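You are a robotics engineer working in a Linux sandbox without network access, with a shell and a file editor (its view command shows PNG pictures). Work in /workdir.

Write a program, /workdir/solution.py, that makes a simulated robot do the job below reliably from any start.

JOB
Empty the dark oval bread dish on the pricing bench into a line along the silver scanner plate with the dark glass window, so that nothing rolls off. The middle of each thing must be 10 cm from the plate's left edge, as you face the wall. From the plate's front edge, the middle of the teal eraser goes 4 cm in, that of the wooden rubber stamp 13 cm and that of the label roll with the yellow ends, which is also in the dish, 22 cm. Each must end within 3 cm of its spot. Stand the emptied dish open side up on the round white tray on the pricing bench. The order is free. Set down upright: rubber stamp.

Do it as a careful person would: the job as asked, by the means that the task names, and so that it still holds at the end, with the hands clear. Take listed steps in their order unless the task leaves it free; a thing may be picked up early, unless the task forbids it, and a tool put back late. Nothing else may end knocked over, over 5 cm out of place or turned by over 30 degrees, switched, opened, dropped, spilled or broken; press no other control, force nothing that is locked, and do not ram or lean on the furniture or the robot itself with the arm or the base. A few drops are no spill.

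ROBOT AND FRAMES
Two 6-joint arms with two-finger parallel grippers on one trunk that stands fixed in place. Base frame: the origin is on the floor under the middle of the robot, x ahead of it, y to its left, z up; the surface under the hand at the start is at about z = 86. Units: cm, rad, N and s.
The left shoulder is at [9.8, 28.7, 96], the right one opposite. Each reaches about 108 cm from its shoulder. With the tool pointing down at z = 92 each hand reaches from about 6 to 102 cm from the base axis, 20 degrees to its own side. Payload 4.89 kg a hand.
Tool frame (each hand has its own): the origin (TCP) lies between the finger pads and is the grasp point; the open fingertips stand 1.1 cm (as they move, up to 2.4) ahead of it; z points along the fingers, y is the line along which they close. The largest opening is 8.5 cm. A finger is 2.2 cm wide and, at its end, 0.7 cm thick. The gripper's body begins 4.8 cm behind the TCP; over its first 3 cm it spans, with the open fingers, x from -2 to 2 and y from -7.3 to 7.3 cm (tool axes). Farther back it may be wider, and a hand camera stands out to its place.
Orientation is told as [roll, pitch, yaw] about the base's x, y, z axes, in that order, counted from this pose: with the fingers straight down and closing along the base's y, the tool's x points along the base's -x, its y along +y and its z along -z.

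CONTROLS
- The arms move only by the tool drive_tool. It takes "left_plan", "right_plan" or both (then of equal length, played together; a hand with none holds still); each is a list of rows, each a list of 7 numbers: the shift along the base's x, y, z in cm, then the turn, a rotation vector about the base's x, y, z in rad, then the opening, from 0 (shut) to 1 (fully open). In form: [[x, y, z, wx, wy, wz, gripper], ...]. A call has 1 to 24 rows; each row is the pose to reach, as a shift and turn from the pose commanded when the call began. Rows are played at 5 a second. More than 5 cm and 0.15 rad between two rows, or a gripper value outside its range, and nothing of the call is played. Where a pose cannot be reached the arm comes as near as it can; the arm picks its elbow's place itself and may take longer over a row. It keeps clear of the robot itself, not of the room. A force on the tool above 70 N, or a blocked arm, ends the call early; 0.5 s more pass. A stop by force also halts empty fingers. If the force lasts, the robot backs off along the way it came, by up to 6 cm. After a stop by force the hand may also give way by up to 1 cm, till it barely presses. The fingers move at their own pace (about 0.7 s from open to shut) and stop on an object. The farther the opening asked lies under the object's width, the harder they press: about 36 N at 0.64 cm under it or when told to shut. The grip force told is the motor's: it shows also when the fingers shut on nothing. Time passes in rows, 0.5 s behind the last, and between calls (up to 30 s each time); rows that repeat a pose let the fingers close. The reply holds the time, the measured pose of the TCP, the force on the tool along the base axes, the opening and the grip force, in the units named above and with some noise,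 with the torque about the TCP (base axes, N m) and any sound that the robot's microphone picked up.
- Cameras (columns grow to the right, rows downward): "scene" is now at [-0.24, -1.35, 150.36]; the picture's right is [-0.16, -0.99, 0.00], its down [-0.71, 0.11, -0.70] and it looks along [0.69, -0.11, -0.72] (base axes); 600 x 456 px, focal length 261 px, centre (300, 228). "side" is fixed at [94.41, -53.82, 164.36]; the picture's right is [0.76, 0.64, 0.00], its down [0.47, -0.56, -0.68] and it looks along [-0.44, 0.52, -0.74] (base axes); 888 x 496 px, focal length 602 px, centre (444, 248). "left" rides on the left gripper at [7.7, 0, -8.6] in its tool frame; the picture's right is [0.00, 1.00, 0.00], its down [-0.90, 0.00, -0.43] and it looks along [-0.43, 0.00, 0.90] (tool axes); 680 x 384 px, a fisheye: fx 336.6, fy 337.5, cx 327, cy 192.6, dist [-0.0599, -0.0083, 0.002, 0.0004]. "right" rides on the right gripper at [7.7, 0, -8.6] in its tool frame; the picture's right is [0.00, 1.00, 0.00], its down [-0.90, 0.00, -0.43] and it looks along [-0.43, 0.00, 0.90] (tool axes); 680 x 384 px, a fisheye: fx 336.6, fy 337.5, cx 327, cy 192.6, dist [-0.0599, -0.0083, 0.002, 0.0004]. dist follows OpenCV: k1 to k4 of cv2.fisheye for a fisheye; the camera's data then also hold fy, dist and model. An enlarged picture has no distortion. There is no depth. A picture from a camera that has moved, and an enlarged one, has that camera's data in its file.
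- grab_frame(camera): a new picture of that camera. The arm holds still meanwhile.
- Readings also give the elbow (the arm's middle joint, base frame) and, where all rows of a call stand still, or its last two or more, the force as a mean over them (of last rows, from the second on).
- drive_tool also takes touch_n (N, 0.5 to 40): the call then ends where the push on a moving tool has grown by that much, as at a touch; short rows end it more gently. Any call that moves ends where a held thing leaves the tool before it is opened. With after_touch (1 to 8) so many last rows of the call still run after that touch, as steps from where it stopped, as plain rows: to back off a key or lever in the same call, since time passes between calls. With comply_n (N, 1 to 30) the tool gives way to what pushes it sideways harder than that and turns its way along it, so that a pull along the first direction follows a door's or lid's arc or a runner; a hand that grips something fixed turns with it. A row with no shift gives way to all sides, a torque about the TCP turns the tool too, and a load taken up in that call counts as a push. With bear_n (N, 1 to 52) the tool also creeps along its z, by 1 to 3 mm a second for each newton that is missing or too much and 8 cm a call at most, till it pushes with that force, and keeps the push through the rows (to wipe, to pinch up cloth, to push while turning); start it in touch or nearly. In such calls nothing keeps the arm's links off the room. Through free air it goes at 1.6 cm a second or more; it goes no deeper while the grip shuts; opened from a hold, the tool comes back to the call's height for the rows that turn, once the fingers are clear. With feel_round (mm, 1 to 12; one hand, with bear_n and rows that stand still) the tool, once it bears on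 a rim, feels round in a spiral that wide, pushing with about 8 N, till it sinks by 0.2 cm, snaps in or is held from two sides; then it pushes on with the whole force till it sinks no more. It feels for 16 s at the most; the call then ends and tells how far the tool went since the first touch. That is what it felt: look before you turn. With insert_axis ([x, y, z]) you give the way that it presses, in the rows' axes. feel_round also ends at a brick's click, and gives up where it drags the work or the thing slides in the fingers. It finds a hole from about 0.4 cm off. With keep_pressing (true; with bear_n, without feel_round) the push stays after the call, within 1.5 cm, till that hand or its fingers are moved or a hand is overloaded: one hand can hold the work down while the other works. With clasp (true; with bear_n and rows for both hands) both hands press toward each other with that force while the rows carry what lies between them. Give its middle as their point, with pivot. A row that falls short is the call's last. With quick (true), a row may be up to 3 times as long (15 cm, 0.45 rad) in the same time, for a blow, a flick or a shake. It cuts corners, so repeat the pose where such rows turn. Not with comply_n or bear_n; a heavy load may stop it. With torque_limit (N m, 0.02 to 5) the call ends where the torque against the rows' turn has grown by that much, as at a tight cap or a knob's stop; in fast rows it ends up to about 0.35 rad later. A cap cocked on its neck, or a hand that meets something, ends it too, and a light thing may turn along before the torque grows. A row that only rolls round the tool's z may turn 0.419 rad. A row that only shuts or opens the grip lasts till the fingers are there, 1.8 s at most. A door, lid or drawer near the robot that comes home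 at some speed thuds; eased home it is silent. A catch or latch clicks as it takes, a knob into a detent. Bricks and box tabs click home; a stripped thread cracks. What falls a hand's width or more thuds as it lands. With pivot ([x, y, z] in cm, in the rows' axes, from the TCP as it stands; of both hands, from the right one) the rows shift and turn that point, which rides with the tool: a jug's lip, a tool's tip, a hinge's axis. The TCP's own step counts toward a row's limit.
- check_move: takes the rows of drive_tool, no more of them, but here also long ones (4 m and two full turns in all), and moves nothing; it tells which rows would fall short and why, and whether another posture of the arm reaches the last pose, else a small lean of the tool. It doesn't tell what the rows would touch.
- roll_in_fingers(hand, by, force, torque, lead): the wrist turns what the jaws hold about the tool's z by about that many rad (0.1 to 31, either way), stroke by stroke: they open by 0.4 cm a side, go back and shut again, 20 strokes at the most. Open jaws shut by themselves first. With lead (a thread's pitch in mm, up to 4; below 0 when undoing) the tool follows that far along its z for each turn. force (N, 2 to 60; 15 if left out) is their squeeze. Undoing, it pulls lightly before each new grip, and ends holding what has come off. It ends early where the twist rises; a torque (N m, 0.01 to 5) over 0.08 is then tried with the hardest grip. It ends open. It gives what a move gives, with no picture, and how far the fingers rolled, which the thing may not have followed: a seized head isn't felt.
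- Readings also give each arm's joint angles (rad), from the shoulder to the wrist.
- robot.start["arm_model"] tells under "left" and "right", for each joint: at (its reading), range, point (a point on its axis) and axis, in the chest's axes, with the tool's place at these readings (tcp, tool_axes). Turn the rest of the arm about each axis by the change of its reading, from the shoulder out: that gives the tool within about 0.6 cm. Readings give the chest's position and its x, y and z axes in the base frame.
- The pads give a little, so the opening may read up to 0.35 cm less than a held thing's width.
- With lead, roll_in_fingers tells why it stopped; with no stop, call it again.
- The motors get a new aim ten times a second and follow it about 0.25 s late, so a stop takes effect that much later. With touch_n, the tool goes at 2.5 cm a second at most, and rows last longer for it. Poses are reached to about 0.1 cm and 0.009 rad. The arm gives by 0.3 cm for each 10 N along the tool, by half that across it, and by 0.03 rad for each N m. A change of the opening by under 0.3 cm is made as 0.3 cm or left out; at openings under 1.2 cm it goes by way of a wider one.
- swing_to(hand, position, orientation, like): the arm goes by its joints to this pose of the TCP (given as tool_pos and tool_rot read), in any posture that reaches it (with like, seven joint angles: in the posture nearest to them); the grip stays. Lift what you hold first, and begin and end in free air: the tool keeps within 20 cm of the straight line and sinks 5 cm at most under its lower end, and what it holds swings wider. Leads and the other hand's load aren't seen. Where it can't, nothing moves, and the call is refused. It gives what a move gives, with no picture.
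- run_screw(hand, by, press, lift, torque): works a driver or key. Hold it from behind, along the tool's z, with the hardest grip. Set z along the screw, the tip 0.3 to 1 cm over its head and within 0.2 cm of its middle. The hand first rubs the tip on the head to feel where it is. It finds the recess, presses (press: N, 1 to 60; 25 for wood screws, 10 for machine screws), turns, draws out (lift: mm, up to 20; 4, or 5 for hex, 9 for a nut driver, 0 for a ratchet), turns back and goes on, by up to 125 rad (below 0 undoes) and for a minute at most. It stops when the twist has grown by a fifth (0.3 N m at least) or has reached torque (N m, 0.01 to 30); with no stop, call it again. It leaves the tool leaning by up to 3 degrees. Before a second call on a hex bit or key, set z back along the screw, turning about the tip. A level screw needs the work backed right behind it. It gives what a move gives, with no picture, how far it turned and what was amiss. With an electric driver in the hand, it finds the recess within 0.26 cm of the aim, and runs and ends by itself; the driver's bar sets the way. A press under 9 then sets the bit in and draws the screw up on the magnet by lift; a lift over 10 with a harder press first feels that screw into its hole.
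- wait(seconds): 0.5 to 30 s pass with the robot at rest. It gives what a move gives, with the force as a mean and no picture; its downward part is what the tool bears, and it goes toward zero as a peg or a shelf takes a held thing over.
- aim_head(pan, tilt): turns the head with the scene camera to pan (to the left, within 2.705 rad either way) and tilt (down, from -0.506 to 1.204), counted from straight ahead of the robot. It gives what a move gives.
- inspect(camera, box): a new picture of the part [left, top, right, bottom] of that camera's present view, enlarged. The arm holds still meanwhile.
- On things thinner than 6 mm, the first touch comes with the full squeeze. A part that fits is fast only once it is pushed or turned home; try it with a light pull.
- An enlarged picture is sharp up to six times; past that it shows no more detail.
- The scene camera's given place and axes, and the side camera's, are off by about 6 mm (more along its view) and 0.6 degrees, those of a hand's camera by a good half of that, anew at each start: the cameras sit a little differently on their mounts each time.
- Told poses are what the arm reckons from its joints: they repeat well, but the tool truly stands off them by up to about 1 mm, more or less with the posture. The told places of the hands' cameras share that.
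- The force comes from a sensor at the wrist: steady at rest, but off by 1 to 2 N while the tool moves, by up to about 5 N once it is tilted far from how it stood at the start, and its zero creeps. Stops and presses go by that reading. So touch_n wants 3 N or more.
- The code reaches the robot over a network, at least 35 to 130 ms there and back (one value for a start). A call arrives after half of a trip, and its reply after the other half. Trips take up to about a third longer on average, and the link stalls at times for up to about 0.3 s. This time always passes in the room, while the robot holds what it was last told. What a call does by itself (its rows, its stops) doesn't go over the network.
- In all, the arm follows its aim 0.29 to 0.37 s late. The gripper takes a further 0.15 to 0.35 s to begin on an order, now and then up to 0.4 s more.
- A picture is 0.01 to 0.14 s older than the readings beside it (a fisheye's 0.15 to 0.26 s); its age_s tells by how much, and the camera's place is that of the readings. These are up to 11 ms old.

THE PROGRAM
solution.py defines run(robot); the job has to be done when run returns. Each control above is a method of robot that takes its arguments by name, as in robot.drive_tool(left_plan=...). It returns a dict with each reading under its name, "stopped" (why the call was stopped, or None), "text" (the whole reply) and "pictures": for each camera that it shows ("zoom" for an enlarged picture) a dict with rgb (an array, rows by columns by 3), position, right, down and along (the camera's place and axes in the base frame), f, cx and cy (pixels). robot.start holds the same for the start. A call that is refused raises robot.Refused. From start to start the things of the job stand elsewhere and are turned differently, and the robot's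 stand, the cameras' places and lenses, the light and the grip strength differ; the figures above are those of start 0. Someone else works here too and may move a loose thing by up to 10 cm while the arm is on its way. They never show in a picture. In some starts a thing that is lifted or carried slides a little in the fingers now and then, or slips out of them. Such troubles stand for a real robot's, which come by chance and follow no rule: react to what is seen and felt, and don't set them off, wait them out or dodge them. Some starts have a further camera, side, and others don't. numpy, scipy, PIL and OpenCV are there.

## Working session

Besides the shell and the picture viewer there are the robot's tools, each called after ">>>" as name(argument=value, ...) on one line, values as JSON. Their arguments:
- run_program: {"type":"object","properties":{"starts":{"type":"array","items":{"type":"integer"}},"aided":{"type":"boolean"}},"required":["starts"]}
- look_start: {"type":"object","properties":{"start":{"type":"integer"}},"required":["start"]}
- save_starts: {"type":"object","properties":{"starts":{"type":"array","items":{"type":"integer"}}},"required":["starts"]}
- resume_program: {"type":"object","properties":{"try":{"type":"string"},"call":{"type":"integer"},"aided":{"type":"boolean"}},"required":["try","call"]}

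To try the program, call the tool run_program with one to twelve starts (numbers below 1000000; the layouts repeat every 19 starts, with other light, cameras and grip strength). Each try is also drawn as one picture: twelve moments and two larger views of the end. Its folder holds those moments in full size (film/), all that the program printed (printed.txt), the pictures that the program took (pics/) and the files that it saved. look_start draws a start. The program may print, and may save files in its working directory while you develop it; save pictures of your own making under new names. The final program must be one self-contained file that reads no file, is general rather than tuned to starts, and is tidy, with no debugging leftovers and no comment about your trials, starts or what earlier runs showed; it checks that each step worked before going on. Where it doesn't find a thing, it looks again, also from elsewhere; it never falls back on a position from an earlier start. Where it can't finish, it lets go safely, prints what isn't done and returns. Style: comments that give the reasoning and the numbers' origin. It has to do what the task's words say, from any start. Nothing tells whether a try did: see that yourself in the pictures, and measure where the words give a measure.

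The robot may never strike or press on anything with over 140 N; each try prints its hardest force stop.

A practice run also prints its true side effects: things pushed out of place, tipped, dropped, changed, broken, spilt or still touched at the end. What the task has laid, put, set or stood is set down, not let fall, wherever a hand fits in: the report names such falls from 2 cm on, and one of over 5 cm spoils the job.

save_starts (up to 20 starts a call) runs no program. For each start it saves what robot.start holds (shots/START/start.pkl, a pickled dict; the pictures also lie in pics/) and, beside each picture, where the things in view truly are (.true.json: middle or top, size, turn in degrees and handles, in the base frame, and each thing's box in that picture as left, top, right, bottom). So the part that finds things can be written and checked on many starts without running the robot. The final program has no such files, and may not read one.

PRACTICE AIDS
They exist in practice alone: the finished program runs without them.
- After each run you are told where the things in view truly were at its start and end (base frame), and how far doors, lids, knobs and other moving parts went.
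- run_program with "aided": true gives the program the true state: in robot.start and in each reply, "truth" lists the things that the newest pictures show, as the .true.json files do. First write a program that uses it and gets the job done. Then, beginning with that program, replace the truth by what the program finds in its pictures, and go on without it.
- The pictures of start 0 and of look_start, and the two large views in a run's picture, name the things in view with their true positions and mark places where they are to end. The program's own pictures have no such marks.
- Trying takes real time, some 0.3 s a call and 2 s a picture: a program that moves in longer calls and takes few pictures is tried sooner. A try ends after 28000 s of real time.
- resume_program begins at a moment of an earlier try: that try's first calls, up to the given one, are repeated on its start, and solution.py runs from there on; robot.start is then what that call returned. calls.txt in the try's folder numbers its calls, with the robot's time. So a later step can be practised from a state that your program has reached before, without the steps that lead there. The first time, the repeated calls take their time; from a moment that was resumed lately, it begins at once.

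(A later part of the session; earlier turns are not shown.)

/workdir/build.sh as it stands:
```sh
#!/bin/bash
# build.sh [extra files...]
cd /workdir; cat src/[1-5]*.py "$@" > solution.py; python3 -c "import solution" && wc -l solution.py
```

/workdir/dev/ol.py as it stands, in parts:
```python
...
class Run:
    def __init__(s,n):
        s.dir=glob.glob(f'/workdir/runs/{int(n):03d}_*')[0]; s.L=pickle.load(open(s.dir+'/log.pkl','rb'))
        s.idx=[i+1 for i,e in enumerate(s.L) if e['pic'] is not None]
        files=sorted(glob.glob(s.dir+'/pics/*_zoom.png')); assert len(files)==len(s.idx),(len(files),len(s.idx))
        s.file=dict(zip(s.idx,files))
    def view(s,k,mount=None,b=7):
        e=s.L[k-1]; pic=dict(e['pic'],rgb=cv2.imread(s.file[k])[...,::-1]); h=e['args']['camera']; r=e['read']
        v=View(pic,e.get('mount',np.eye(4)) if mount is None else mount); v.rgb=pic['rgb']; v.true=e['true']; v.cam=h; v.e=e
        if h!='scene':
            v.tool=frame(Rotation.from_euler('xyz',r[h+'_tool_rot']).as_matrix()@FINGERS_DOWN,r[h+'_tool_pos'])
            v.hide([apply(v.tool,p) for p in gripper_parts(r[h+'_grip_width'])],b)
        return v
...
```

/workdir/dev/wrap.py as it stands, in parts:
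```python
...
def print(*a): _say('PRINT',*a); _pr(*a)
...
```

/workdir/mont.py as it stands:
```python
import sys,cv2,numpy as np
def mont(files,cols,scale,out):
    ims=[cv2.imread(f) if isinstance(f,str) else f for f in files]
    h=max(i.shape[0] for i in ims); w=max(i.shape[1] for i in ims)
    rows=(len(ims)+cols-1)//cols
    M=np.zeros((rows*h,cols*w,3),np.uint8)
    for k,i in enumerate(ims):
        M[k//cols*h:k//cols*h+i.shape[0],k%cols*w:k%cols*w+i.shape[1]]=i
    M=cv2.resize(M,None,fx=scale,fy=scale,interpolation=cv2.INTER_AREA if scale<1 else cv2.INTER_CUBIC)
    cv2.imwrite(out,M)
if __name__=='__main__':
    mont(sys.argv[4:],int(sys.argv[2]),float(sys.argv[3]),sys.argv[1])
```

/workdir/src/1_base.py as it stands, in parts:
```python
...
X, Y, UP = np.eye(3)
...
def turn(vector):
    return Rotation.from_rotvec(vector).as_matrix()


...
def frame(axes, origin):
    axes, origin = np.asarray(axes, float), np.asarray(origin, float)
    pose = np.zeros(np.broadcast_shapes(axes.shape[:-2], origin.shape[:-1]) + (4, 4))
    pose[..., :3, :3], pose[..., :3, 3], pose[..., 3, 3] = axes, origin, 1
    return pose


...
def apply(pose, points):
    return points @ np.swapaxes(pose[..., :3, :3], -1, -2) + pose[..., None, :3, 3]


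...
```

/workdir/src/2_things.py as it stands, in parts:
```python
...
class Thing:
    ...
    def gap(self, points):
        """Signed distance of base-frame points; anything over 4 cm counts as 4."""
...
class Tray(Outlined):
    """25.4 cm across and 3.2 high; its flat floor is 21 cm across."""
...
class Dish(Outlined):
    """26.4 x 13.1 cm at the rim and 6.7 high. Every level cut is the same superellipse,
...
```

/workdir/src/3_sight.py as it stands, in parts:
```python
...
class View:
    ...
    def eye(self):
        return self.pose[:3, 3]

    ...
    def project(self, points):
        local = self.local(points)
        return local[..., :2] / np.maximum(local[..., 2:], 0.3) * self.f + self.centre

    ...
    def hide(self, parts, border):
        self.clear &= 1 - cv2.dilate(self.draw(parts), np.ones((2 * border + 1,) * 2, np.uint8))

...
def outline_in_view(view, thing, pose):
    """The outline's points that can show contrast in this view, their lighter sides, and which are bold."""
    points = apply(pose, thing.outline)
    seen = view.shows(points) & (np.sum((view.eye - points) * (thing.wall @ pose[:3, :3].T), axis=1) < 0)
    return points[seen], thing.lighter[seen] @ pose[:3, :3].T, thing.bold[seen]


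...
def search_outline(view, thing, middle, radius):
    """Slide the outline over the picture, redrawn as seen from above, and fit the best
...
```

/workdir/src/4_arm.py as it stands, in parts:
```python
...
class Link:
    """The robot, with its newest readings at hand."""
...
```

>>> run_program(starts=[0,2,3,9,10,11,12,14], aided=true)

```text
start 0: the program ran to its end; ended at 244 s after 127 calls; force stops 0; side effects: none; picture: runs/008_start0/film.png
truly, at the start (base frame, cm): label roll middle [44.0, 12.0, 90.1], turned -89.0 degrees; scanner plate top [76.0, 20.0, 86.2], turned -90.0 degrees; rubber stamp middle [40.8, 20.0, 90.5], turned -98.0 degrees; eraser middle [44.3, 17.3, 87.0], turned -94.0 degrees; bread dish middle [44.0, 17.0, 89.4], turned -90.0 degrees; round tray middle [44.4, -23.5, 87.6], turned 169.0 degrees; woven tray middle [78.0, 52.5, 89.1], turned -88.0 degrees; barcode scanner trigger middle [100.7, 37.5, 98.5], turned to -0.0 degrees (shut 0.0, open 12.0); barcode scanner middle [104.0, 37.5, 95.6], turned -90.0 degrees; lid middle [105.5, 55.0, 102.7], turned -80.0 degrees; promotion sticker middle [64.2, -29.5, 86.1], turned -94.0 degrees
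truly, at the end (base frame, cm): label roll middle [84.0, 19.8, 89.2], turned -90.0 degrees; scanner plate top [76.0, 20.0, 86.2], turned -90.0 degrees; rubber stamp middle [75.0, 19.9, 90.1], turned -91.0 degrees; eraser middle [66.0, 19.9, 86.8], turned -90.0 degrees; bread dish middle [44.2, -23.5, 89.7], turned -90.0 degrees; round tray middle [44.4, -23.5, 87.6], turned 169.0 degrees; promotion sticker middle [63.7, -36.5, 86.1], turned -94.0 degrees; backing card middle [64.0, -33.0, 86.0], turned -94.0 degrees; promotion sticker middle [64.2, -29.5, 86.1], turned -94.0 degrees
truly, parts that move: barcode scanner trigger turns from 0 (shut) to 12 (open) degrees: -0 at the start, -0 to -0 on the way, -0 at the end; price checker switch turns from -12 (shut) to 12 (open) degrees: 12 at the start, 12 to 12 on the way, 12 at the end; clear key slides from 0 (shut) to 3 (open) mm: -0 at the start, -0 to -0 on the way, -0 at the end; print key slides from 0 (shut) to 3 (open) mm: -0 at the start, -0 to -0 on the way, -0 at the end; printer lid turns from 0 (shut) to 95 (open) degrees: -0 at the start, -0 to -0 on the way, -0 at the end; left stock cupboard door turns from 0 (shut) to 108 (open) degrees: 0 at the start, 0 to 0 on the way, 0 at the end; right stock cupboard door turns from 0 (shut) to 108 (open) degrees: 0 at the start, 0 to 0 on the way, 0 at the end
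The rubber stamp was not where it had been seen, or was not caught; looking again.
Done: all four things were seen in their places.

start 2: the program ran to its end; ended at 233 s after 118 calls; force stops 0; side effects: round tray was pushed out of place; picture: runs/008_start2/film.png
truly, at the start (base frame, cm): label roll middle [44.0, 12.0, 90.1], turned -89.0 degrees; scanner plate top [76.0, 20.0, 86.2], turned -90.0 degrees; rubber stamp middle [40.8, 20.0, 90.5], turned -98.0 degrees; eraser middle [44.3, 17.3, 87.0], turned -94.0 degrees; bread dish middle [44.0, 17.0, 89.4], turned -90.0 degrees; round tray middle [42.9, -29.4, 87.6], turned -15.0 degrees; woven tray middle [78.0, 52.5, 89.1], turned -88.0 degrees; promotion sticker middle [64.2, -29.5, 86.1], turned -94.0 degrees
truly, at the end (base frame, cm): label roll middle [84.0, 20.0, 89.2], turned -90.0 degrees; scanner plate top [76.0, 20.0, 86.2], turned -90.0 degrees; rubber stamp middle [74.9, 20.0, 90.1], turned -86.0 degrees; eraser middle [66.1, 20.0, 86.8], turned -89.0 degrees; bread dish middle [43.5, -28.8, 89.4], turned -85.0 degrees; round tray middle [40.5, -51.4, 87.6], turned -23.0 degrees; promotion sticker middle [63.7, -36.5, 86.1], turned -94.0 degrees; backing card middle [64.0, -33.0, 86.0], turned -94.0 degrees; promotion sticker middle [64.2, -29.5, 86.1], turned -94.0 degrees
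truly, parts that move: barcode scanner trigger turns from 0 (shut) to 12 (open) degrees: -0 at the start, -0 to -0 on the way, -0 at the end; price checker switch turns from -12 (shut) to 12 (open) degrees: 12 at the start, 12 to 12 on the way, 12 at the end; clear key slides from 0 (shut) to 3 (open) mm: -0 at the start, -0 to -0 on the way, -0 at the end; print key slides from 0 (shut) to 3 (open) mm: -0 at the start, -0 to -0 on the way, -0 at the end; printer lid turns from 0 (shut) to 95 (open) degrees: -0 at the start, -0 to -0 on the way, -0 at the end; left stock cupboard door turns from 0 (shut) to 108 (open) degrees: 0 at the start, 0 to 0 on the way, 0 at the end
Done: all four things were seen in their places.

start 3: the program ran to its end; ended at 224 s after 118 calls; force stops 0; side effects: none; picture: runs/008_start3/film.png
truly, at the start (base frame, cm): label roll middle [49.0, 7.0, 90.1], turned -89.0 degrees; scanner plate top [81.0, 15.0, 86.2], turned -90.0 degrees; rubber stamp middle [45.8, 15.1, 90.5], turned -98.0 degrees; eraser middle [49.3, 12.3, 87.0], turned -94.0 degrees; bread dish middle [49.0, 12.0, 89.4], turned -90.0 degrees; round tray middle [48.1, -35.1, 87.6], turned 118.0 degrees; promotion sticker middle [69.2, -34.5, 86.1], turned -94.0 degrees; backing card middle [69.0, -38.0, 86.0], turned -94.0 degrees; promotion sticker middle [68.8, -41.5, 86.1], turned -94.0 degrees
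truly, at the end (base frame, cm): label roll middle [89.1, 14.9, 89.2], turned -91.0 degrees; scanner plate top [81.0, 15.0, 86.2], turned -90.0 degrees; rubber stamp middle [80.1, 15.0, 90.1], turned -90.0 degrees; eraser middle [71.0, 15.0, 86.8], turned -90.0 degrees; bread dish middle [48.1, -34.2, 89.7], turned -90.0 degrees; round tray middle [48.1, -35.1, 87.6], turned 118.0 degrees; promotion sticker middle [68.8, -41.5, 86.1], turned -94.0 degrees; backing card middle [69.0, -38.0, 86.0], turned -94.0 degrees; promotion sticker middle [69.2, -34.5, 86.1], turned -94.0 degrees
truly, parts that move: barcode scanner trigger turns from 0 (shut) to 12 (open) degrees: -0 at the start, -0 to -0 on the way, -0 at the end; price checker switch turns from -12 (shut) to 12 (open) degrees: 12 at the start, 12 to 12 on the way, 12 at the end; clear key slides from 0 (shut) to 3 (open) mm: -0 at the start, -0 to -0 on the way, -0 at the end; print key slides from 0 (shut) to 3 (open) mm: -0 at the start, -0 to -0 on the way, -0 at the end; printer lid turns from 0 (shut) to 95 (open) degrees: -0 at the start, -0 to -0 on the way, -0 at the end; left stock cupboard door turns from 0 (shut) to 108 (open) degrees: 0 at the start, 0 to 0 on the way, 0 at the end
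Done: all four things were seen in their places.

start 9: the program ran to its end; ended at 235 s after 117 calls; force stops 0; side effects: none; picture: runs/008_start9/film.png
truly, at the start (base frame, cm): label roll middle [44.0, 7.1, 90.1], turned -88.0 degrees; scanner plate top [76.0, 15.0, 86.2], turned -90.0 degrees; rubber stamp middle [41.9, 14.7, 90.3], turned -99.0 degrees; eraser middle [44.4, 12.7, 87.0], turned -97.0 degrees; bread dish middle [44.0, 12.0, 89.4], turned -90.0 degrees; round tray middle [45.4, -25.9, 87.6], turned 82.0 degrees; promotion sticker middle [64.2, -34.5, 86.1], turned -94.0 degrees; backing card middle [64.0, -38.0, 86.0], turned -94.0 degrees; promotion sticker middle [63.7, -41.5, 86.1], turned -94.0 degrees
truly, at the end (base frame, cm): label roll middle [84.0, 14.9, 89.2], turned -89.0 degrees; scanner plate top [76.0, 15.0, 86.2], turned -90.0 degrees; rubber stamp middle [75.1, 14.9, 90.1], turned -85.0 degrees; eraser middle [66.1, 14.9, 86.8], turned -90.0 degrees; bread dish middle [45.3, -25.6, 89.7], turned -90.0 degrees; round tray middle [45.4, -25.9, 87.6], turned 82.0 degrees; promotion sticker middle [63.7, -41.5, 86.1], turned -94.0 degrees; backing card middle [64.0, -38.0, 86.0], turned -94.0 degrees; promotion sticker middle [64.2, -34.5, 86.1], turned -94.0 degrees
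truly, parts that move: barcode scanner trigger turns from 0 (shut) to 12 (open) degrees: -0 at the start, -0 to -0 on the way, -0 at the end; price checker switch turns from -12 (shut) to 12 (open) degrees: 12 at the start, 12 to 12 on the way, 12 at the end; clear key slides from 0 (shut) to 3 (open) mm: -0 at the start, -0 to -0 on the way, -0 at the end; print key slides from 0 (shut) to 3 (open) mm: -0 at the start, -0 to -0 on the way, -0 at the end; printer lid turns from 0 (shut) to 95 (open) degrees: -0 at the start, -0 to -0 on the way, -0 at the end; left stock cupboard door turns from 0 (shut) to 108 (open) degrees: 0 at the start, 0 to 0 on the way, 0 at the end; right stock cupboard door turns from 0 (shut) to 108 (open) degrees: 0 at the start, 0 to 0 on the way, 0 at the end
Done: all four things were seen in their places.

start 10: the program ran to its end; ended at 236 s after 117 calls; force stops 0; side effects: none; picture: runs/008_start10/film.png
truly, at the start (base frame, cm): label roll middle [49.0, 12.1, 90.1], turned -88.0 degrees; scanner plate top [81.0, 20.0, 86.2], turned -90.0 degrees; rubber stamp middle [46.9, 19.7, 90.3], turned -99.0 degrees; eraser middle [49.4, 17.7, 87.0], turned -97.0 degrees; bread dish middle [49.0, 17.0, 89.4], turned -90.0 degrees; round tray middle [48.9, -20.2, 87.6], turned 84.0 degrees; promotion sticker middle [69.2, -29.5, 86.1], turned -94.0 degrees
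truly, at the end (base frame, cm): label roll middle [89.0, 20.0, 89.2], turned -110.0 degrees; scanner plate top [81.0, 20.0, 86.2], turned -90.0 degrees; rubber stamp middle [80.1, 20.0, 90.1], turned -85.0 degrees; eraser middle [71.0, 20.1, 86.8], turned -90.0 degrees; bread dish middle [48.2, -19.6, 89.7], turned -90.0 degrees; round tray middle [48.9, -20.2, 87.6], turned 84.0 degrees; promotion sticker middle [68.8, -36.5, 86.1], turned -94.0 degrees; backing card middle [69.0, -33.0, 86.0], turned -94.0 degrees
truly, parts that move: barcode scanner trigger turns from 0 (shut) to 12 (open) degrees: -0 at the start, -0 to -0 on the way, -0 at the end; clear key slides from 0 (shut) to 3 (open) mm: -0 at the start, -0 to -0 on the way, -0 at the end; print key slides from 0 (shut) to 3 (open) mm: -0 at the start, -0 to -0 on the way, -0 at the end; price checker switch turns from -12 (shut) to 12 (open) degrees: 12 at the start, 12 to 12 on the way, 12 at the end; printer lid turns from 0 (shut) to 95 (open) degrees: -0 at the start, -0 to -0 on the way, -0 at the end; left stock cupboard door turns from 0 (shut) to 108 (open) degrees: 0 at the start, 0 to 0 on the way, 0 at the end; right stock cupboard door turns from 0 (shut) to 108 (open) degrees: 0 at the start, 0 to 0 on the way, 0 at the end
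Done: all four things were seen in their places.

start 11: the program ran to its end; ended at 225 s after 118 calls; force stops 0; side effects: none; picture: runs/008_start11/film.png
truly, at the start (base frame, cm): label roll middle [54.0, 7.1, 90.1], turned -88.0 degrees; scanner plate top [86.0, 15.0, 86.2], turned -90.0 degrees; rubber stamp middle [51.9, 14.7, 90.3], turned -99.0 degrees; eraser middle [54.4, 12.7, 87.0], turned -97.0 degrees; bread dish middle [54.0, 12.0, 89.4], turned -90.0 degrees; round tray middle [53.0, -29.3, 87.6], turned 12.0 degrees
truly, at the end (base frame, cm): label roll middle [94.1, 15.0, 89.2], turned -97.0 degrees; scanner plate top [86.0, 15.0, 86.2], turned -90.0 degrees; rubber stamp middle [85.0, 15.0, 90.1], turned -90.0 degrees; eraser middle [76.0, 14.9, 86.8], turned -90.0 degrees; bread dish middle [53.2, -28.3, 89.7], turned -90.0 degrees; round tray middle [53.0, -29.3, 87.6], turned 12.0 degrees
truly, parts that move: barcode scanner trigger turns from 0 (shut) to 12 (open) degrees: -0 at the start, -0 to -0 on the way, -0 at the end; price checker switch turns from -12 (shut) to 12 (open) degrees: 12 at the start, 12 to 12 on the way, 12 at the end; clear key slides from 0 (shut) to 3 (open) mm: -0 at the start, -0 to -0 on the way, -0 at the end; print key slides from 0 (shut) to 3 (open) mm: -0 at the start, -0 to -0 on the way, -0 at the end; printer lid turns from 0 (shut) to 95 (open) degrees: -0 at the start, -0 to -0 on the way, -0 at the end; left stock cupboard door turns from 0 (shut) to 108 (open) degrees: 0 at the start, 0 to 0 on the way, 0 at the end; right stock cupboard door turns from 0 (shut) to 108 (open) degrees: 0 at the start, 0 to 0 on the way, 0 at the end
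Done: all four things were seen in their places.

start 12: the program ran to its end; ended at 217 s after 115 calls; force stops 0; side effects: none; picture: runs/008_start12/film.png
truly, at the start (base frame, cm): label roll middle [54.0, 12.1, 90.1], turned -88.0 degrees; scanner plate top [86.0, 20.0, 86.2], turned -90.0 degrees; rubber stamp middle [51.9, 19.7, 90.3], turned -99.0 degrees; eraser middle [54.4, 17.7, 87.0], turned -97.0 degrees; bread dish middle [54.0, 17.0, 89.4], turned -90.0 degrees; round tray middle [72.2, -11.7, 87.6], turned -87.0 degrees; promotion sticker middle [74.2, -29.5, 86.1], turned -94.0 degrees; backing card middle [74.0, -33.0, 86.0], turned -94.0 degrees; promotion sticker middle [73.8, -36.5, 86.1], turned -94.0 degrees; woven tray middle [88.0, 52.5, 89.1], turned -87.0 degrees
truly, at the end (base frame, cm): label roll middle [94.0, 20.0, 89.2], turned -97.0 degrees; scanner plate top [86.0, 20.0, 86.2], turned -90.0 degrees; rubber stamp middle [85.0, 20.1, 90.1], turned -90.0 degrees; eraser middle [76.1, 19.9, 86.8], turned -90.0 degrees; bread dish middle [72.1, -12.2, 89.7], turned -90.0 degrees; round tray middle [72.2, -11.7, 87.6], turned -87.0 degrees
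truly, parts that move: barcode scanner trigger turns from 0 (shut) to 12 (open) degrees: -0 at the start, -0 to -0 on the way, -0 at the end; price checker switch turns from -12 (shut) to 12 (open) degrees: 12 at the start, 12 to 12 on the way, 12 at the end; clear key slides from 0 (shut) to 3 (open) mm: -0 at the start, -0 to -0 on the way, -0 at the end; print key slides from 0 (shut) to 3 (open) mm: -0 at the start, -0 to -0 on the way, -0 at the end; printer lid turns from 0 (shut) to 95 (open) degrees: -0 at the start, -0 to -0 on the way, -0 at the end; left stock cupboard door turns from 0 (shut) to 108 (open) degrees: 0 at the start, 0 to 0 on the way, 0 at the end
Done: all four things were seen in their places.

start 14: the program ran to its end; ended at 275 s after 140 calls; force stops 0; side effects: round tray was pushed out of place; picture: runs/008_start14/film.png
truly, at the start (base frame, cm): label roll middle [49.0, 12.1, 90.1], turned -88.0 degrees; scanner plate top [81.0, 20.0, 86.2], turned -90.0 degrees; rubber stamp middle [46.9, 19.7, 90.3], turned -99.0 degrees; eraser middle [49.4, 17.7, 87.0], turned -97.0 degrees; bread dish middle [49.0, 17.0, 89.4], turned -90.0 degrees; round tray middle [46.6, -24.9, 87.6], turned 101.0 degrees
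truly, at the end (base frame, cm): label roll middle [89.0, 20.1, 89.2], turned -94.0 degrees; scanner plate top [81.0, 20.0, 86.2], turned -90.0 degrees; rubber stamp middle [80.1, 20.1, 90.1], turned -95.0 degrees; eraser middle [71.1, 20.1, 86.8], turned -90.0 degrees; bread dish middle [47.4, -25.4, 89.4], turned -90.0 degrees; round tray middle [41.6, -47.0, 87.6], turned 96.0 degrees; promotion sticker middle [68.7, -36.5, 86.1], turned -94.0 degrees; backing card middle [69.0, -33.0, 86.0], turned -94.0 degrees
truly, parts that move: barcode scanner trigger turns from 0 (shut) to 12 (open) degrees: -0 at the start, -0 to -0 on the way, -0 at the end; price checker switch turns from -12 (shut) to 12 (open) degrees: 12 at the start, 12 to 12 on the way, 12 at the end; clear key slides from 0 (shut) to 3 (open) mm: -0 at the start, -0 to -0 on the way, -0 at the end; print key slides from 0 (shut) to 3 (open) mm: -0 at the start, -0 to -0 on the way, -0 at the end; printer lid turns from 0 (shut) to 95 (open) degrees: -0 at the start, -0 to -0 on the way, -0 at the end; left stock cupboard door turns from 0 (shut) to 108 (open) degrees: 0 at the start, 0 to 0 on the way, 0 at the end; right stock cupboard door turns from 0 (shut) to 108 (open) degrees: 0 at the start, 0 to 0 on the way, 0 at the end
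Done: all four things were seen in their places.
```

```bash
cd /workdir; for s in 2 14; do echo == $s; awk '/best_grasp left bread/{p=1} p' runs/008_start$s/log.txt | cut -c1-260 | grep -v '^    '; done; grep -h tray_is_under runs/008_*/log.txt; grep -h "carry" runs/008_start{0,2,14}/log.txt | cut -c1-150
```

```text
== 2
[ 171.0 #90] best_grasp left bread dish cost 0.38 own 0.00 open 3.2 rpy [ 0.46  0.   -1.56] at [0.   6.13 5.79] (0.0s)
[ 171.0 #90] best_grasp right bread dish cost 0.77 own 0.00 open 3.2 rpy [-0.46  0.    1.58] at [0.   6.13 5.79] (0.0s)
[ 177.3 #93] still_there bread dish True (0.1s)
[ 182.1 #94]     drive left 5.0  [37.82, 16.95, 91.79] F [-0.1, 1.2, 1.2] w 3.25 
[ 184.4 #95] take left bread dish True w 0.39 gf 30.4 F [0.7, 1.3, 2.8] rot [0.466, 0.005, -1.562] (0.1s)
[ 188.5 #96]       TRUE bread dish [43.8, 17.0, 89.4] -> [43.4, -28.9, 91.1] -88.0 6
[ 188.5 #96]       TRUE round tray [42.9, -29.4, 87.6] -> [40.6, -50.7, 87.6] -21.0 0
[ 188.5 #96] carry True [ 43.11 -29.81  89.41] yaw 90 tilt 0 ERR [-0.29 -0.91] (true yaw -88.0 tilt 6) w 0.29 rot [0.458, -0.002, -1.572] (0.1s)
[ 188.5 #98] tray_is_under True [ 43.11 -29.75  86.  ] yaw -0 tilt 0 ERR [ 2.51 20.95] (true yaw -21.0 tilt 0) (0.2s)
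[ 192.1 #100]       TRUE bread dish [43.4, -28.9, 91.1] -> [43.5, -29.0, 89.9] -88.0 5
[ 192.1 #100]       TRUE round tray [40.6, -50.7, 87.6] -> [40.5, -51.4, 87.6] -23.0 0
[ 192.1 #100]     drive left 3.5 stopped in row 2 (left hand): the force on the tool changed by as much as was asked; the commanded pose now li [37.04, -29.81, 93.97] F [0.4, 1.1, 0.1] w 0.29 
[ 193.2 #101]     drive left 3.5 stopped in row 2 (left hand): the force on the tool changed by as much as was asked; the commanded pose now li [37.04, -29.78, 93.91] F [-0.3, 1.3, 0.3] w 0.29 
[ 193.2 #101] set_down True [ 43.2  -29.77  88.15] yaw 90 tilt 0 ERR [-0.3  -0.77] (true yaw -88.0 tilt 4) (0.3s)
[ 195.5 #102]       TRUE bread dish [43.5, -29.0, 89.8] -> [43.5, -28.8, 89.4] -85.0 0
[ 213.0 #110] measure_outline True right 3 bread dish [ 43.46 -28.76  86.3 ] yaw 95 tilt 0 ERR [-0.04  0.04] (true yaw -85.0 tilt 0) mount [-0.01  0.26 -0.57] (0.4s)
[ 227.2 #117] look_for_items 
[ 232.6 #118] PRINT Done: all four things were seen in their places.
== 14
[ 172.9 #90] best_grasp left bread dish cost 0.39 own 0.00 open 3.2 rpy [ 0.46  0.   -1.57] at [0.   6.13 5.79] (0.0s)
[ 172.9 #90] best_grasp right bread dish cost 0.43 own 0.00 open 3.2 rpy [-0.46  0.    1.57] at [0.   6.13 5.79] (0.0s)
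[ 176.2 #93] still_there bread dish True (0.1s)
[ 181.0 #94]     drive left 5.0  [42.79, 17.03, 91.78] F [0.2, 1.1, 0.8] w 3.23 
[ 183.4 #95] take left bread dish True w 0.4 gf 36.7 F [0.7, 1.4, 3.1] rot [0.461, 0.0, -1.569] (0.1s)
[ 187.3 #96]       TRUE bread dish [48.8, 17.0, 89.4] -> [48.3, -23.6, 90.1] -87.0 7
[ 187.3 #96]       TRUE round tray [46.6, -24.9, 87.6] -> [42.1, -45.1, 87.6] 97.0 0
[ 187.3 #96] carry True [ 47.51 -25.4   89.46] yaw 90 tilt 0 ERR [-0.79 -1.8 ] (true yaw -87.0 tilt 7) w 0.29 rot [0.458, 0.0, -1.569] (0.1s)
[ 187.3 #98] tray_is_under True [ 47.48 -25.4   86.  ] yaw -0 tilt 0 ERR [ 5.38 19.7 ] (true yaw 97.0 tilt 0) (0.2s)
[ 190.7 #100]     drive left 3.5 stopped in row 2 (left hand): the force on the tool changed by as much as was asked; the commanded pose now li [41.28, -25.39, 94.72] F [0.1, 0.2, -0.1] w 0.33 
[ 191.8 #101]     drive left 3.5 stopped in row 2 (left hand): the force on the tool changed by as much as was asked; the commanded pose now li [41.29, -25.4, 94.75] F [0.0, 1.0, 0.0] w 0.33 
[ 191.8 #101] set_down True [ 47.44 -25.46  88.98] yaw 90 tilt 0 ERR [-0.96 -1.66] (true yaw -88.0 tilt 5) (0.3s)
[ 194.1 #102]       TRUE bread dish [48.4, -23.8, 90.0] -> [48.6, -23.5, 89.4] -83.0 0
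[ 211.5 #110] measure_outline True right 3 bread dish [ 48.7  -23.39  86.3 ] yaw 97 tilt 0 ERR [0.1  0.11] (true yaw -83.0 tilt 0) mount [ 0.34  0.04 -0.4 ] (0.3s)
[ 211.5 #111] best_grasp left bread dish cost 0.36 own 0.00 open 3.2 rpy [ 0.46  0.   -1.45] at [0.   6.13 5.79] (0.0s)
[ 211.5 #111] best_grasp right bread dish cost 0.55 own 0.00 open 3.2 rpy [-0.46  0.    1.69] at [0.   6.13 5.79] (0.0s)
[ 220.6 #115] still_there bread dish True (0.1s)
[ 225.3 #116]     drive left 5.0  [42.58, -24.2, 92.11] F [-0.3, 0.9, 1.1] w 3.19 
[ 227.7 #117] take left bread dish True w 0.4 gf 36.0 F [0.4, 0.8, 1.7] rot [0.463, -0.001, -1.447] (0.1s)
[ 229.9 #118]       TRUE bread dish [48.6, -23.5, 89.4] -> [47.5, -25.4, 90.4] -90.0 4
[ 229.9 #118]       TRUE round tray [42.1, -45.4, 87.6] -> [41.7, -46.5, 87.6] 96.0 0
[ 229.9 #118] carry True [ 47.46 -25.38  88.08] yaw 90 tilt 0 ERR [-0.04  0.02] (true yaw -90.0 tilt 4) w 0.29 rot [0.452, 0.002, -1.576] (0.0s)
[ 229.9 #120] tray_is_under True [ 47.48 -25.4   86.  ] yaw -0 tilt 0 ERR [ 5.78 21.1 ] (true yaw 96.0 tilt 0) (0.2s)
[ 233.4 #122]       TRUE bread dish [47.5, -25.3, 90.5] -> [47.6, -25.4, 89.6] -90.0 3
[ 233.4 #122]       TRUE round tray [41.7, -46.5, 87.6] -> [41.6, -47.0, 87.6] 96.0 0
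[ 233.4 #122]     drive left 3.5 stopped in row 3 (left hand): the force on the tool changed by as much as was asked; the commanded pose now li [41.41, -25.39, 93.01] F [0.6, 0.6, -0.2] w 0.29 
[ 234.6 #123]     drive left 3.5 stopped in row 3 (left hand): the force on the tool changed by as much as was asked; the commanded pose now li [41.36, -25.39, 92.96] F [0.7, 1.1, 0.4] w 0.29 
[ 234.6 #123] set_down True [ 47.5  -25.43  87.18] yaw 90 tilt 0 ERR [-0.   -0.03] (true yaw -90.0 tilt 3) (0.2s)
[ 254.6 #132] measure_outline True right 3 bread dish [ 47.45 -25.27  86.3 ] yaw 90 tilt 0 ERR [0.05 0.13] (true yaw -90.0 tilt 0) mount [ 0.34  0.04 -0.4 ] (0.4s)
[ 269.1 #139] look_for_items 
[ 274.6 #140] PRINT Done: all four things were seen in their places.
[ 200.5 #108] tray_is_under True [ 44.34 -23.57  86.  ] yaw 0 tilt 0 ERR [-0.06 -0.07] (true yaw 169.0 tilt 0) (0.1s)
[ 191.7 #98] tray_is_under True [ 48.35 -19.58  86.  ] yaw 0 tilt 0 ERR [-0.55  0.62] (true yaw 84.0 tilt 0) (0.2s)
[ 181.0 #98] tray_is_under True [ 53.26 -28.33  86.  ] yaw 0 tilt 0 ERR [0.26 0.97] (true yaw 12.0 tilt 0) (0.2s)
[ 184.0 #98] tray_is_under True [ 72.22 -12.18  86.  ] yaw 0 tilt 0 ERR [ 0.02 -0.48] (true yaw -87.0 tilt 0) (0.2s)
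[ 187.3 #98] tray_is_under True [ 47.48 -25.4   86.  ] yaw -0 tilt 0 ERR [ 5.38 19.7 ] (true yaw 97.0 tilt 0) (0.2s)
[ 229.9 #120] tray_is_under True [ 47.48 -25.4   86.  ] yaw -0 tilt 0 ERR [ 5.78 21.1 ] (true yaw 96.0 tilt 0) (0.2s)
[ 188.5 #98] tray_is_under True [ 43.11 -29.75  86.  ] yaw -0 tilt 0 ERR [ 2.51 20.95] (true yaw -21.0 tilt 0) (0.2s)
[ 179.4 #98] tray_is_under True [ 48.24 -34.23  86.  ] yaw 0 tilt 0 ERR [0.14 0.87] (true yaw 118.0 tilt 0) (0.2s)
[ 189.2 #97] tray_is_under True [ 45.38 -25.76  86.  ] yaw -0 tilt 0 ERR [-0.02  0.14] (true yaw 82.0 tilt 0) (0.1s)
[  50.6 #24] carry True [84.1  19.82 90.95] yaw 0 tilt 0 ERR [ 0.1  -0.08  0.35] (true yaw -90.0 tilt 1) w 6.75 rot [0.001, -0.003, 0.267] (0.1s)
[ 113.2 #59] carry True [75.09 19.8  91.91] yaw 90 tilt 0 ERR [-0.01 -0.1   0.11] (true yaw -91.0 tilt 1) w 3.12 rot [-0.005, 0.002, 0.0] (0.1s)
[ 157.4 #83] carry True [66.15 19.84 88.6 ] yaw 90 tilt 0 ERR [ 0.05 -0.06 -0.  ] (true yaw -90.0 tilt 1) w 6.2 rot [0.005, 0.002, -0.006] (0.0s)
[ 200.5 #107] carry True [ 44.18 -23.46  89.42] yaw 90 tilt 0 ERR [ 0.18 -0.16] (true yaw -90.0 tilt 1) w 0.4 rot [0.457, -0.002, -1.567] (0.1s)
[  51.4 #24] carry True [83.97 20.01 91.  ] yaw 0 tilt 0 ERR [-0.03  0.01 -0.1 ] (true yaw -90.0 tilt 1) w 6.99 rot [-0.005, -0.002, 0.531] (0.1s)
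[  96.3 #48] carry True [75.01 19.95 91.85] yaw -89 tilt 0 ERR [ 0.01 -0.05  0.15] (true yaw -85.0 tilt 1) w 3.07 rot [-0.002, -0.199, 0.011] (0.1s)
[ 141.2 #72] carry True [66.04 19.98 88.56] yaw 90 tilt 0 ERR [-0.06 -0.02  0.06] (true yaw -90.0 tilt 0) w 6.19 rot [0.0, 0.0, -0.002] (0.0s)
[ 188.5 #96] carry True [ 43.11 -29.81  89.41] yaw 90 tilt 0 ERR [-0.29 -0.91] (true yaw -88.0 tilt 6) w 0.29 rot [0.458, -0.002, -1.572] (0.1s)
[  52.6 #24] carry True [88.99 20.11 91.  ] yaw 165 tilt 0 ERR [-0.11  0.01  0.  ] (true yaw -94.0 tilt 2) w 6.89 rot [0.004, -0.202, -0.264] (0.1s)
[  98.1 #48] carry True [79.96 20.06 91.85] yaw 90 tilt 0 ERR [-0.14 -0.04 -0.05] (true yaw -95.0 tilt 0) w 3.04 rot [-0.004, -0.005, -0.003] (0.1s)
[ 143.3 #72] carry True [70.99 20.13 88.59] yaw 90 tilt 0 ERR [-0.11  0.03  0.09] (true yaw -90.0 tilt 0) w 6.2 rot [0.002, 0.002, -0.005] (0.0s)
[ 187.3 #96] carry True [ 47.51 -25.4   89.46] yaw 90 tilt 0 ERR [-0.79 -1.8 ] (true yaw -87.0 tilt 7) w 0.29 rot [0.458, 0.0, -1.569] (0.1s)
[ 229.9 #118] carry True [ 47.46 -25.38  88.08] yaw 90 tilt 0 ERR [-0.04  0.02] (true yaw -90.0 tilt 4) w 0.29 rot [0.452, 0.002, -1.576] (0.0s)
```

View /workdir/runs/008_start2/film.png

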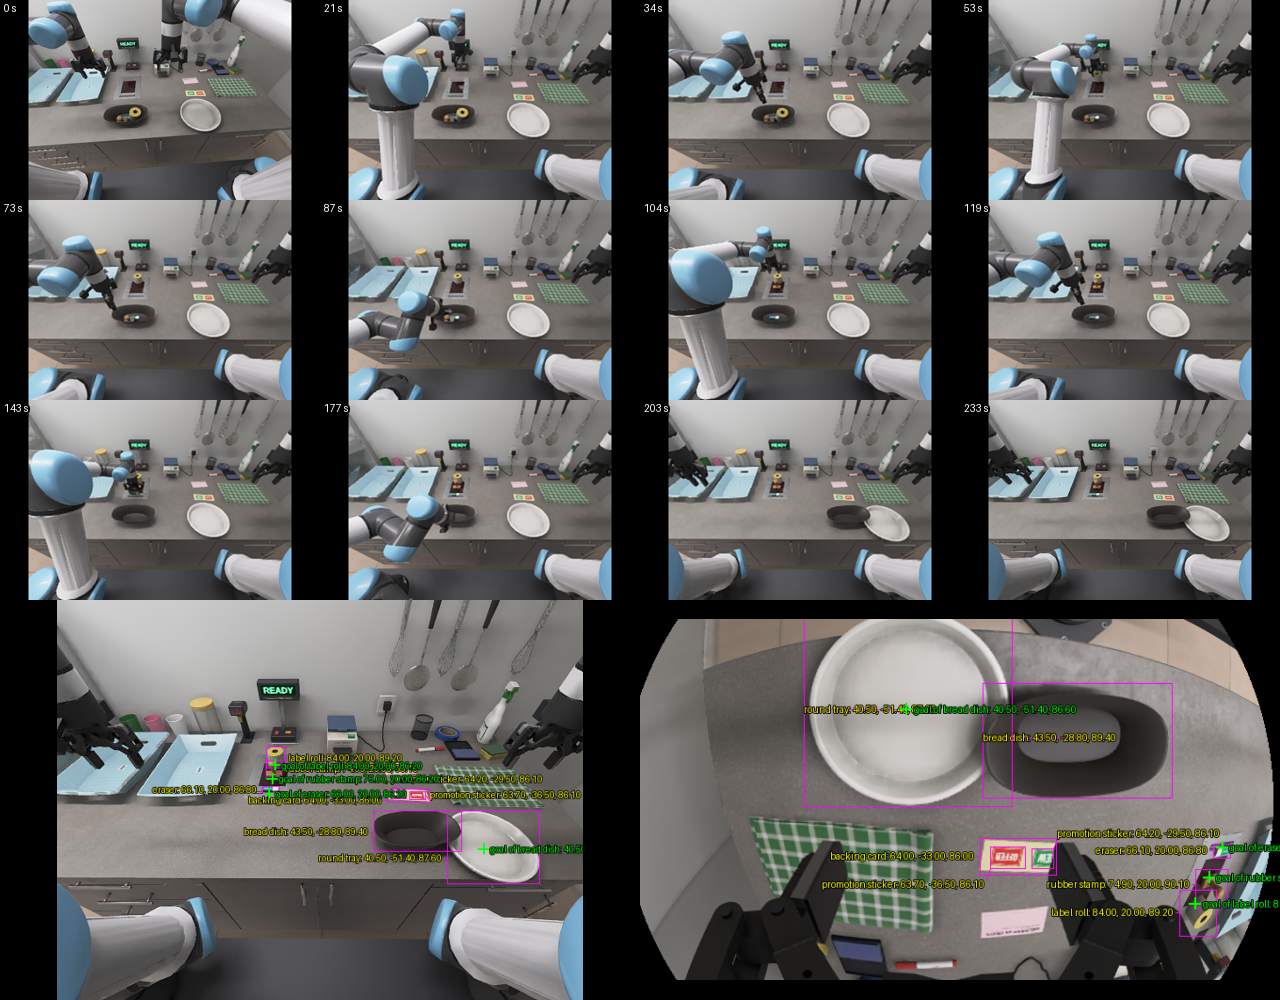

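```bash
cd /workdir && sed -n '93,97p' runs/008_start14/calls.txt | cut -c1-150; cat > dev/e1.py <<'EOF'

def run(robot):
    np.set_printoptions(precision=2,suppress=True,linewidth=200)
    link=Link(robot); h='left'
    def rep(r,tag):
        t=[t for t in r['truth'] if t['name']=='bread dish'][0]
        print(tag,round(r['time'],1),np.subtract(t['centre'],r[h+'_tool_pos']),t['yaw'],t['tilt'],'w',r[h+'_grip_width'],r[h+'_grasp_force'],'F',r[h+'_wrist_force'],'T',r[h+'_torque'])
    robot.inspect(camera=h,box=[71,68,583,317])
    rep(robot.drive_tool(left_plan=[[0,0,z,0,0,0,0] for z in (1,3,6,8,9,9,9)]),'up')
    for k in range(6):
        rep(robot.drive_tool(left_plan=[[0,-y,0,0,0,0,0] for y in (2,5,7,7,7)]),k)
        if k%2: robot.inspect(camera=h,box=[71,68,583,317])
    rep(robot.wait(seconds=3),'wait')
EOF
./build.sh dev/e1.py
```

```text
93 176.3 s inspect
94 181.0 s drive_tool
95 183.4 s drive_tool
96 187.3 s drive_tool
97 187.3 s inspect
1405 solution.py
```

>>> resume_program(try="008_start14", call=95, aided=true)

```text
start 14: the program ran to its end; ended at 200 s after 12 calls; force stops 0; side effects: bread dish is still touched; picture: runs/009_start14/film.png
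truly, at the start (base frame, cm): label roll middle [49.0, 12.1, 90.1], turned -88.0 degrees; scanner plate top [81.0, 20.0, 86.2], turned -90.0 degrees; rubber stamp middle [46.9, 19.7, 90.3], turned -99.0 degrees; eraser middle [49.4, 17.7, 87.0], turned -97.0 degrees; bread dish middle [49.0, 17.0, 89.4], turned -90.0 degrees; round tray middle [46.6, -24.9, 87.6], turned 101.0 degrees
truly, at the end (base frame, cm): label roll middle [89.0, 20.1, 89.2], turned -94.0 degrees; scanner plate top [81.0, 20.0, 86.2], turned -90.0 degrees; rubber stamp middle [80.1, 20.1, 90.1], turned -95.0 degrees; eraser middle [71.1, 20.1, 86.8], turned -90.0 degrees; bread dish middle [48.8, -24.9, 98.0], turned -90.0 degrees; round tray middle [46.6, -24.9, 87.6], turned 101.0 degrees; promotion sticker middle [69.2, -29.5, 86.1], turned -94.0 degrees; backing card middle [69.0, -33.0, 86.0], turned -94.0 degrees; promotion sticker middle [68.7, -36.5, 86.1], turned -94.0 degrees
truly, parts that move: price checker switch turns from -12 (shut) to 12 (open) degrees: 12 at the start, 12 to 12 on the way, 12 at the end; clear key slides from 0 (shut) to 3 (open) mm: -0 at the start, -0 to -0 on the way, -0 at the end; print key slides from 0 (shut) to 3 (open) mm: -0 at the start, -0 to -0 on the way, -0 at the end; printer lid turns from 0 (shut) to 95 (open) degrees: -0 at the start, -0 to -0 on the way, -0 at the end; left stock cupboard door turns from 0 (shut) to 108 (open) degrees: 0 at the start, 0 to 0 on the way, 0 at the end
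up 185.7 [ 6.07 -0.03 -2.84] -90.0 1 w 0.4 36.0 F [-0.1, 0.3, -1.6] T [-0.07, -0.01, 0.0]
0 187.4 [ 6.01 -0.09 -2.78] -90.0 1 w 0.4 36.2 F [0.1, 1.1, -1.2] T [-0.16, 0.02, -0.05]
1 189.2 [ 6.05 -0.01 -2.81] -90.0 1 w 0.4 35.9 F [-0.2, 1.0, -0.8] T [-0.15, 0.04, -0.05]
2 191.1 [ 6.03 -0.07 -2.82] -90.0 1 w 0.4 36.4 F [0.2, 1.1, -0.9] T [-0.16, 0.07, -0.05]
3 192.8 [ 6.07 -0.07 -2.8 ] -90.0 1 w 0.4 36.2 F [0.2, 0.8, -0.6] T [-0.14, 0.09, -0.04]
4 194.7 [ 6.01 -0.02 -2.78] -90.0 1 w 0.4 35.8 F [0.4, 1.2, -1.0] T [-0.16, 0.1, -0.05]
5 196.5 [ 6.01 -0.06 -2.77] -90.0 1 w 0.4 36.2 F [0.2, 1.6, -1.0] T [-0.23, 0.07, -0.07]
wait 200.1 [ 6.01  0.03 -2.78] -90.0 1 w 0.4 36.1 F [0.3, 1.4, -0.9] T [-0.2, 0.09, -0.06]
```

```bash
cd /workdir && sed -i "s|s.dir=glob.glob(f'/workdir/runs/{int(n):03d}_\*')\[0\]|a=str(n).split('_'); s.dir=glob.glob(f'/workdir/runs/{int(a[0]):03d}_start'+(a[1] if len(a)>1 else '*'))[0]|" dev/ol.py && cat > dev/t4.py <<'EOF'
import ol
from ol import *
R=Run('8_14'); rows=np.array(R.L[95]['args']['left_plan']); p=np.array(R.L[94]['read']['left_tool_pos'])
D=Dish(); T=Tray(); T.pose=frame(np.eye(3),[46.6,-24.9,86])
print([(round(17+r[1],1),round(r[2],1),round(float(T.gap(apply(frame(turn(np.pi/2*UP),np.array([49,17,86])+r[:3]),D.skin)).min()),1)) for r in rows.tolist()])
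ims=[]
for n,k in (('8_0',108),('8_3',97),('8_10',97),('8_11',97),('8_12',97),('8_14',97)):
    R=Run(n); v=R.view(k); c=v.true['bread dish']['centre']; D.pose=frame(turn(np.pi/2*UP),np.array(c)-3.4*UP)
    v.hide([apply(D.pose,D.skin),apply(D.pose,D.skin)-1.5*UP],8); ol.DEBUG=[]
    tc=np.array(v.true['round tray']['centre'])-1.6*UP; q,s=search_outline(v,T,tc,14); print(n,q[:2,3]-tc[:2],s,[np.array(d[1:]) for d in ol.DEBUG])
    im=v.rgb[...,::-1].copy(); im[v.clear==0,0]=np.minimum(im[v.clear==0,0].astype(int)+50,255)
    for x in v.project(outline_in_view(v,T,frame(np.eye(3),tc))[0]): cv2.circle(im,tuple(np.rint(x).astype(int)),2,(0,0,255),-1)
    ims.append(im)
mont(ims,3,.62,'v/a.png')
EOF
python3 dev/t4.py
```

```text
[(17.0, 1.4, 4.0), (14.6, 1.8, 4.0), (10.5, 1.8, 4.0), (6.3, 1.9, 4.0), (2.1, 1.9, 4.0), (-1.6, 3.2, 2.3), (-5.2, 4.9, 1.7), (-9.3, 4.9, 1.7), (-13.5, 5.0, 1.8), (-17.7, 5.0, 1.8), (-21.8, 5.0, 1.8), (-24.3, 4.3, 1.9), (-25.4, 3.4, 1.6), (-25.4, 3.4, 1.6), (-25.4, 3.4, 1.6)]
8_0 [-0.06 -0.07] 1.0 [array([1.  , 0.52, 0.19]), array([0.12, 0.54, 0.14]), array([0.  , 0.6 , 0.14])]
8_3 [-2.45  5.95] 0.0 [array([0.  , 0.7 , 0.17]), array([0.09, 0.49, 0.15]), array([0.14, 0.47, 0.15])]
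8_10 [-3.15  6.65] 0.0 [array([0.  , 0.73, 0.15]), array([0.18, 0.44, 0.15]), array([0.  , 0.43, 0.13])]
8_11 [-2.2   2.64] 0.275 [array([0.09, 0.58, 0.17]), array([0.2 , 0.5 , 0.16]), array([0.28, 0.59, 0.16])]
8_12 [-0.08  0.09] 0.0 [array([1.  , 0.4 , 0.27]), array([0.18, 0.6 , 0.21]), array([1.  , 0.4 , 0.16])]
8_14 [11.6  15.52] 0.3333333333333333 [array([0.33, 0.59, 0.3 ]), array([0.  , 0.56, 0.27]), array([0.  , 0.52, 0.1 ])]
```

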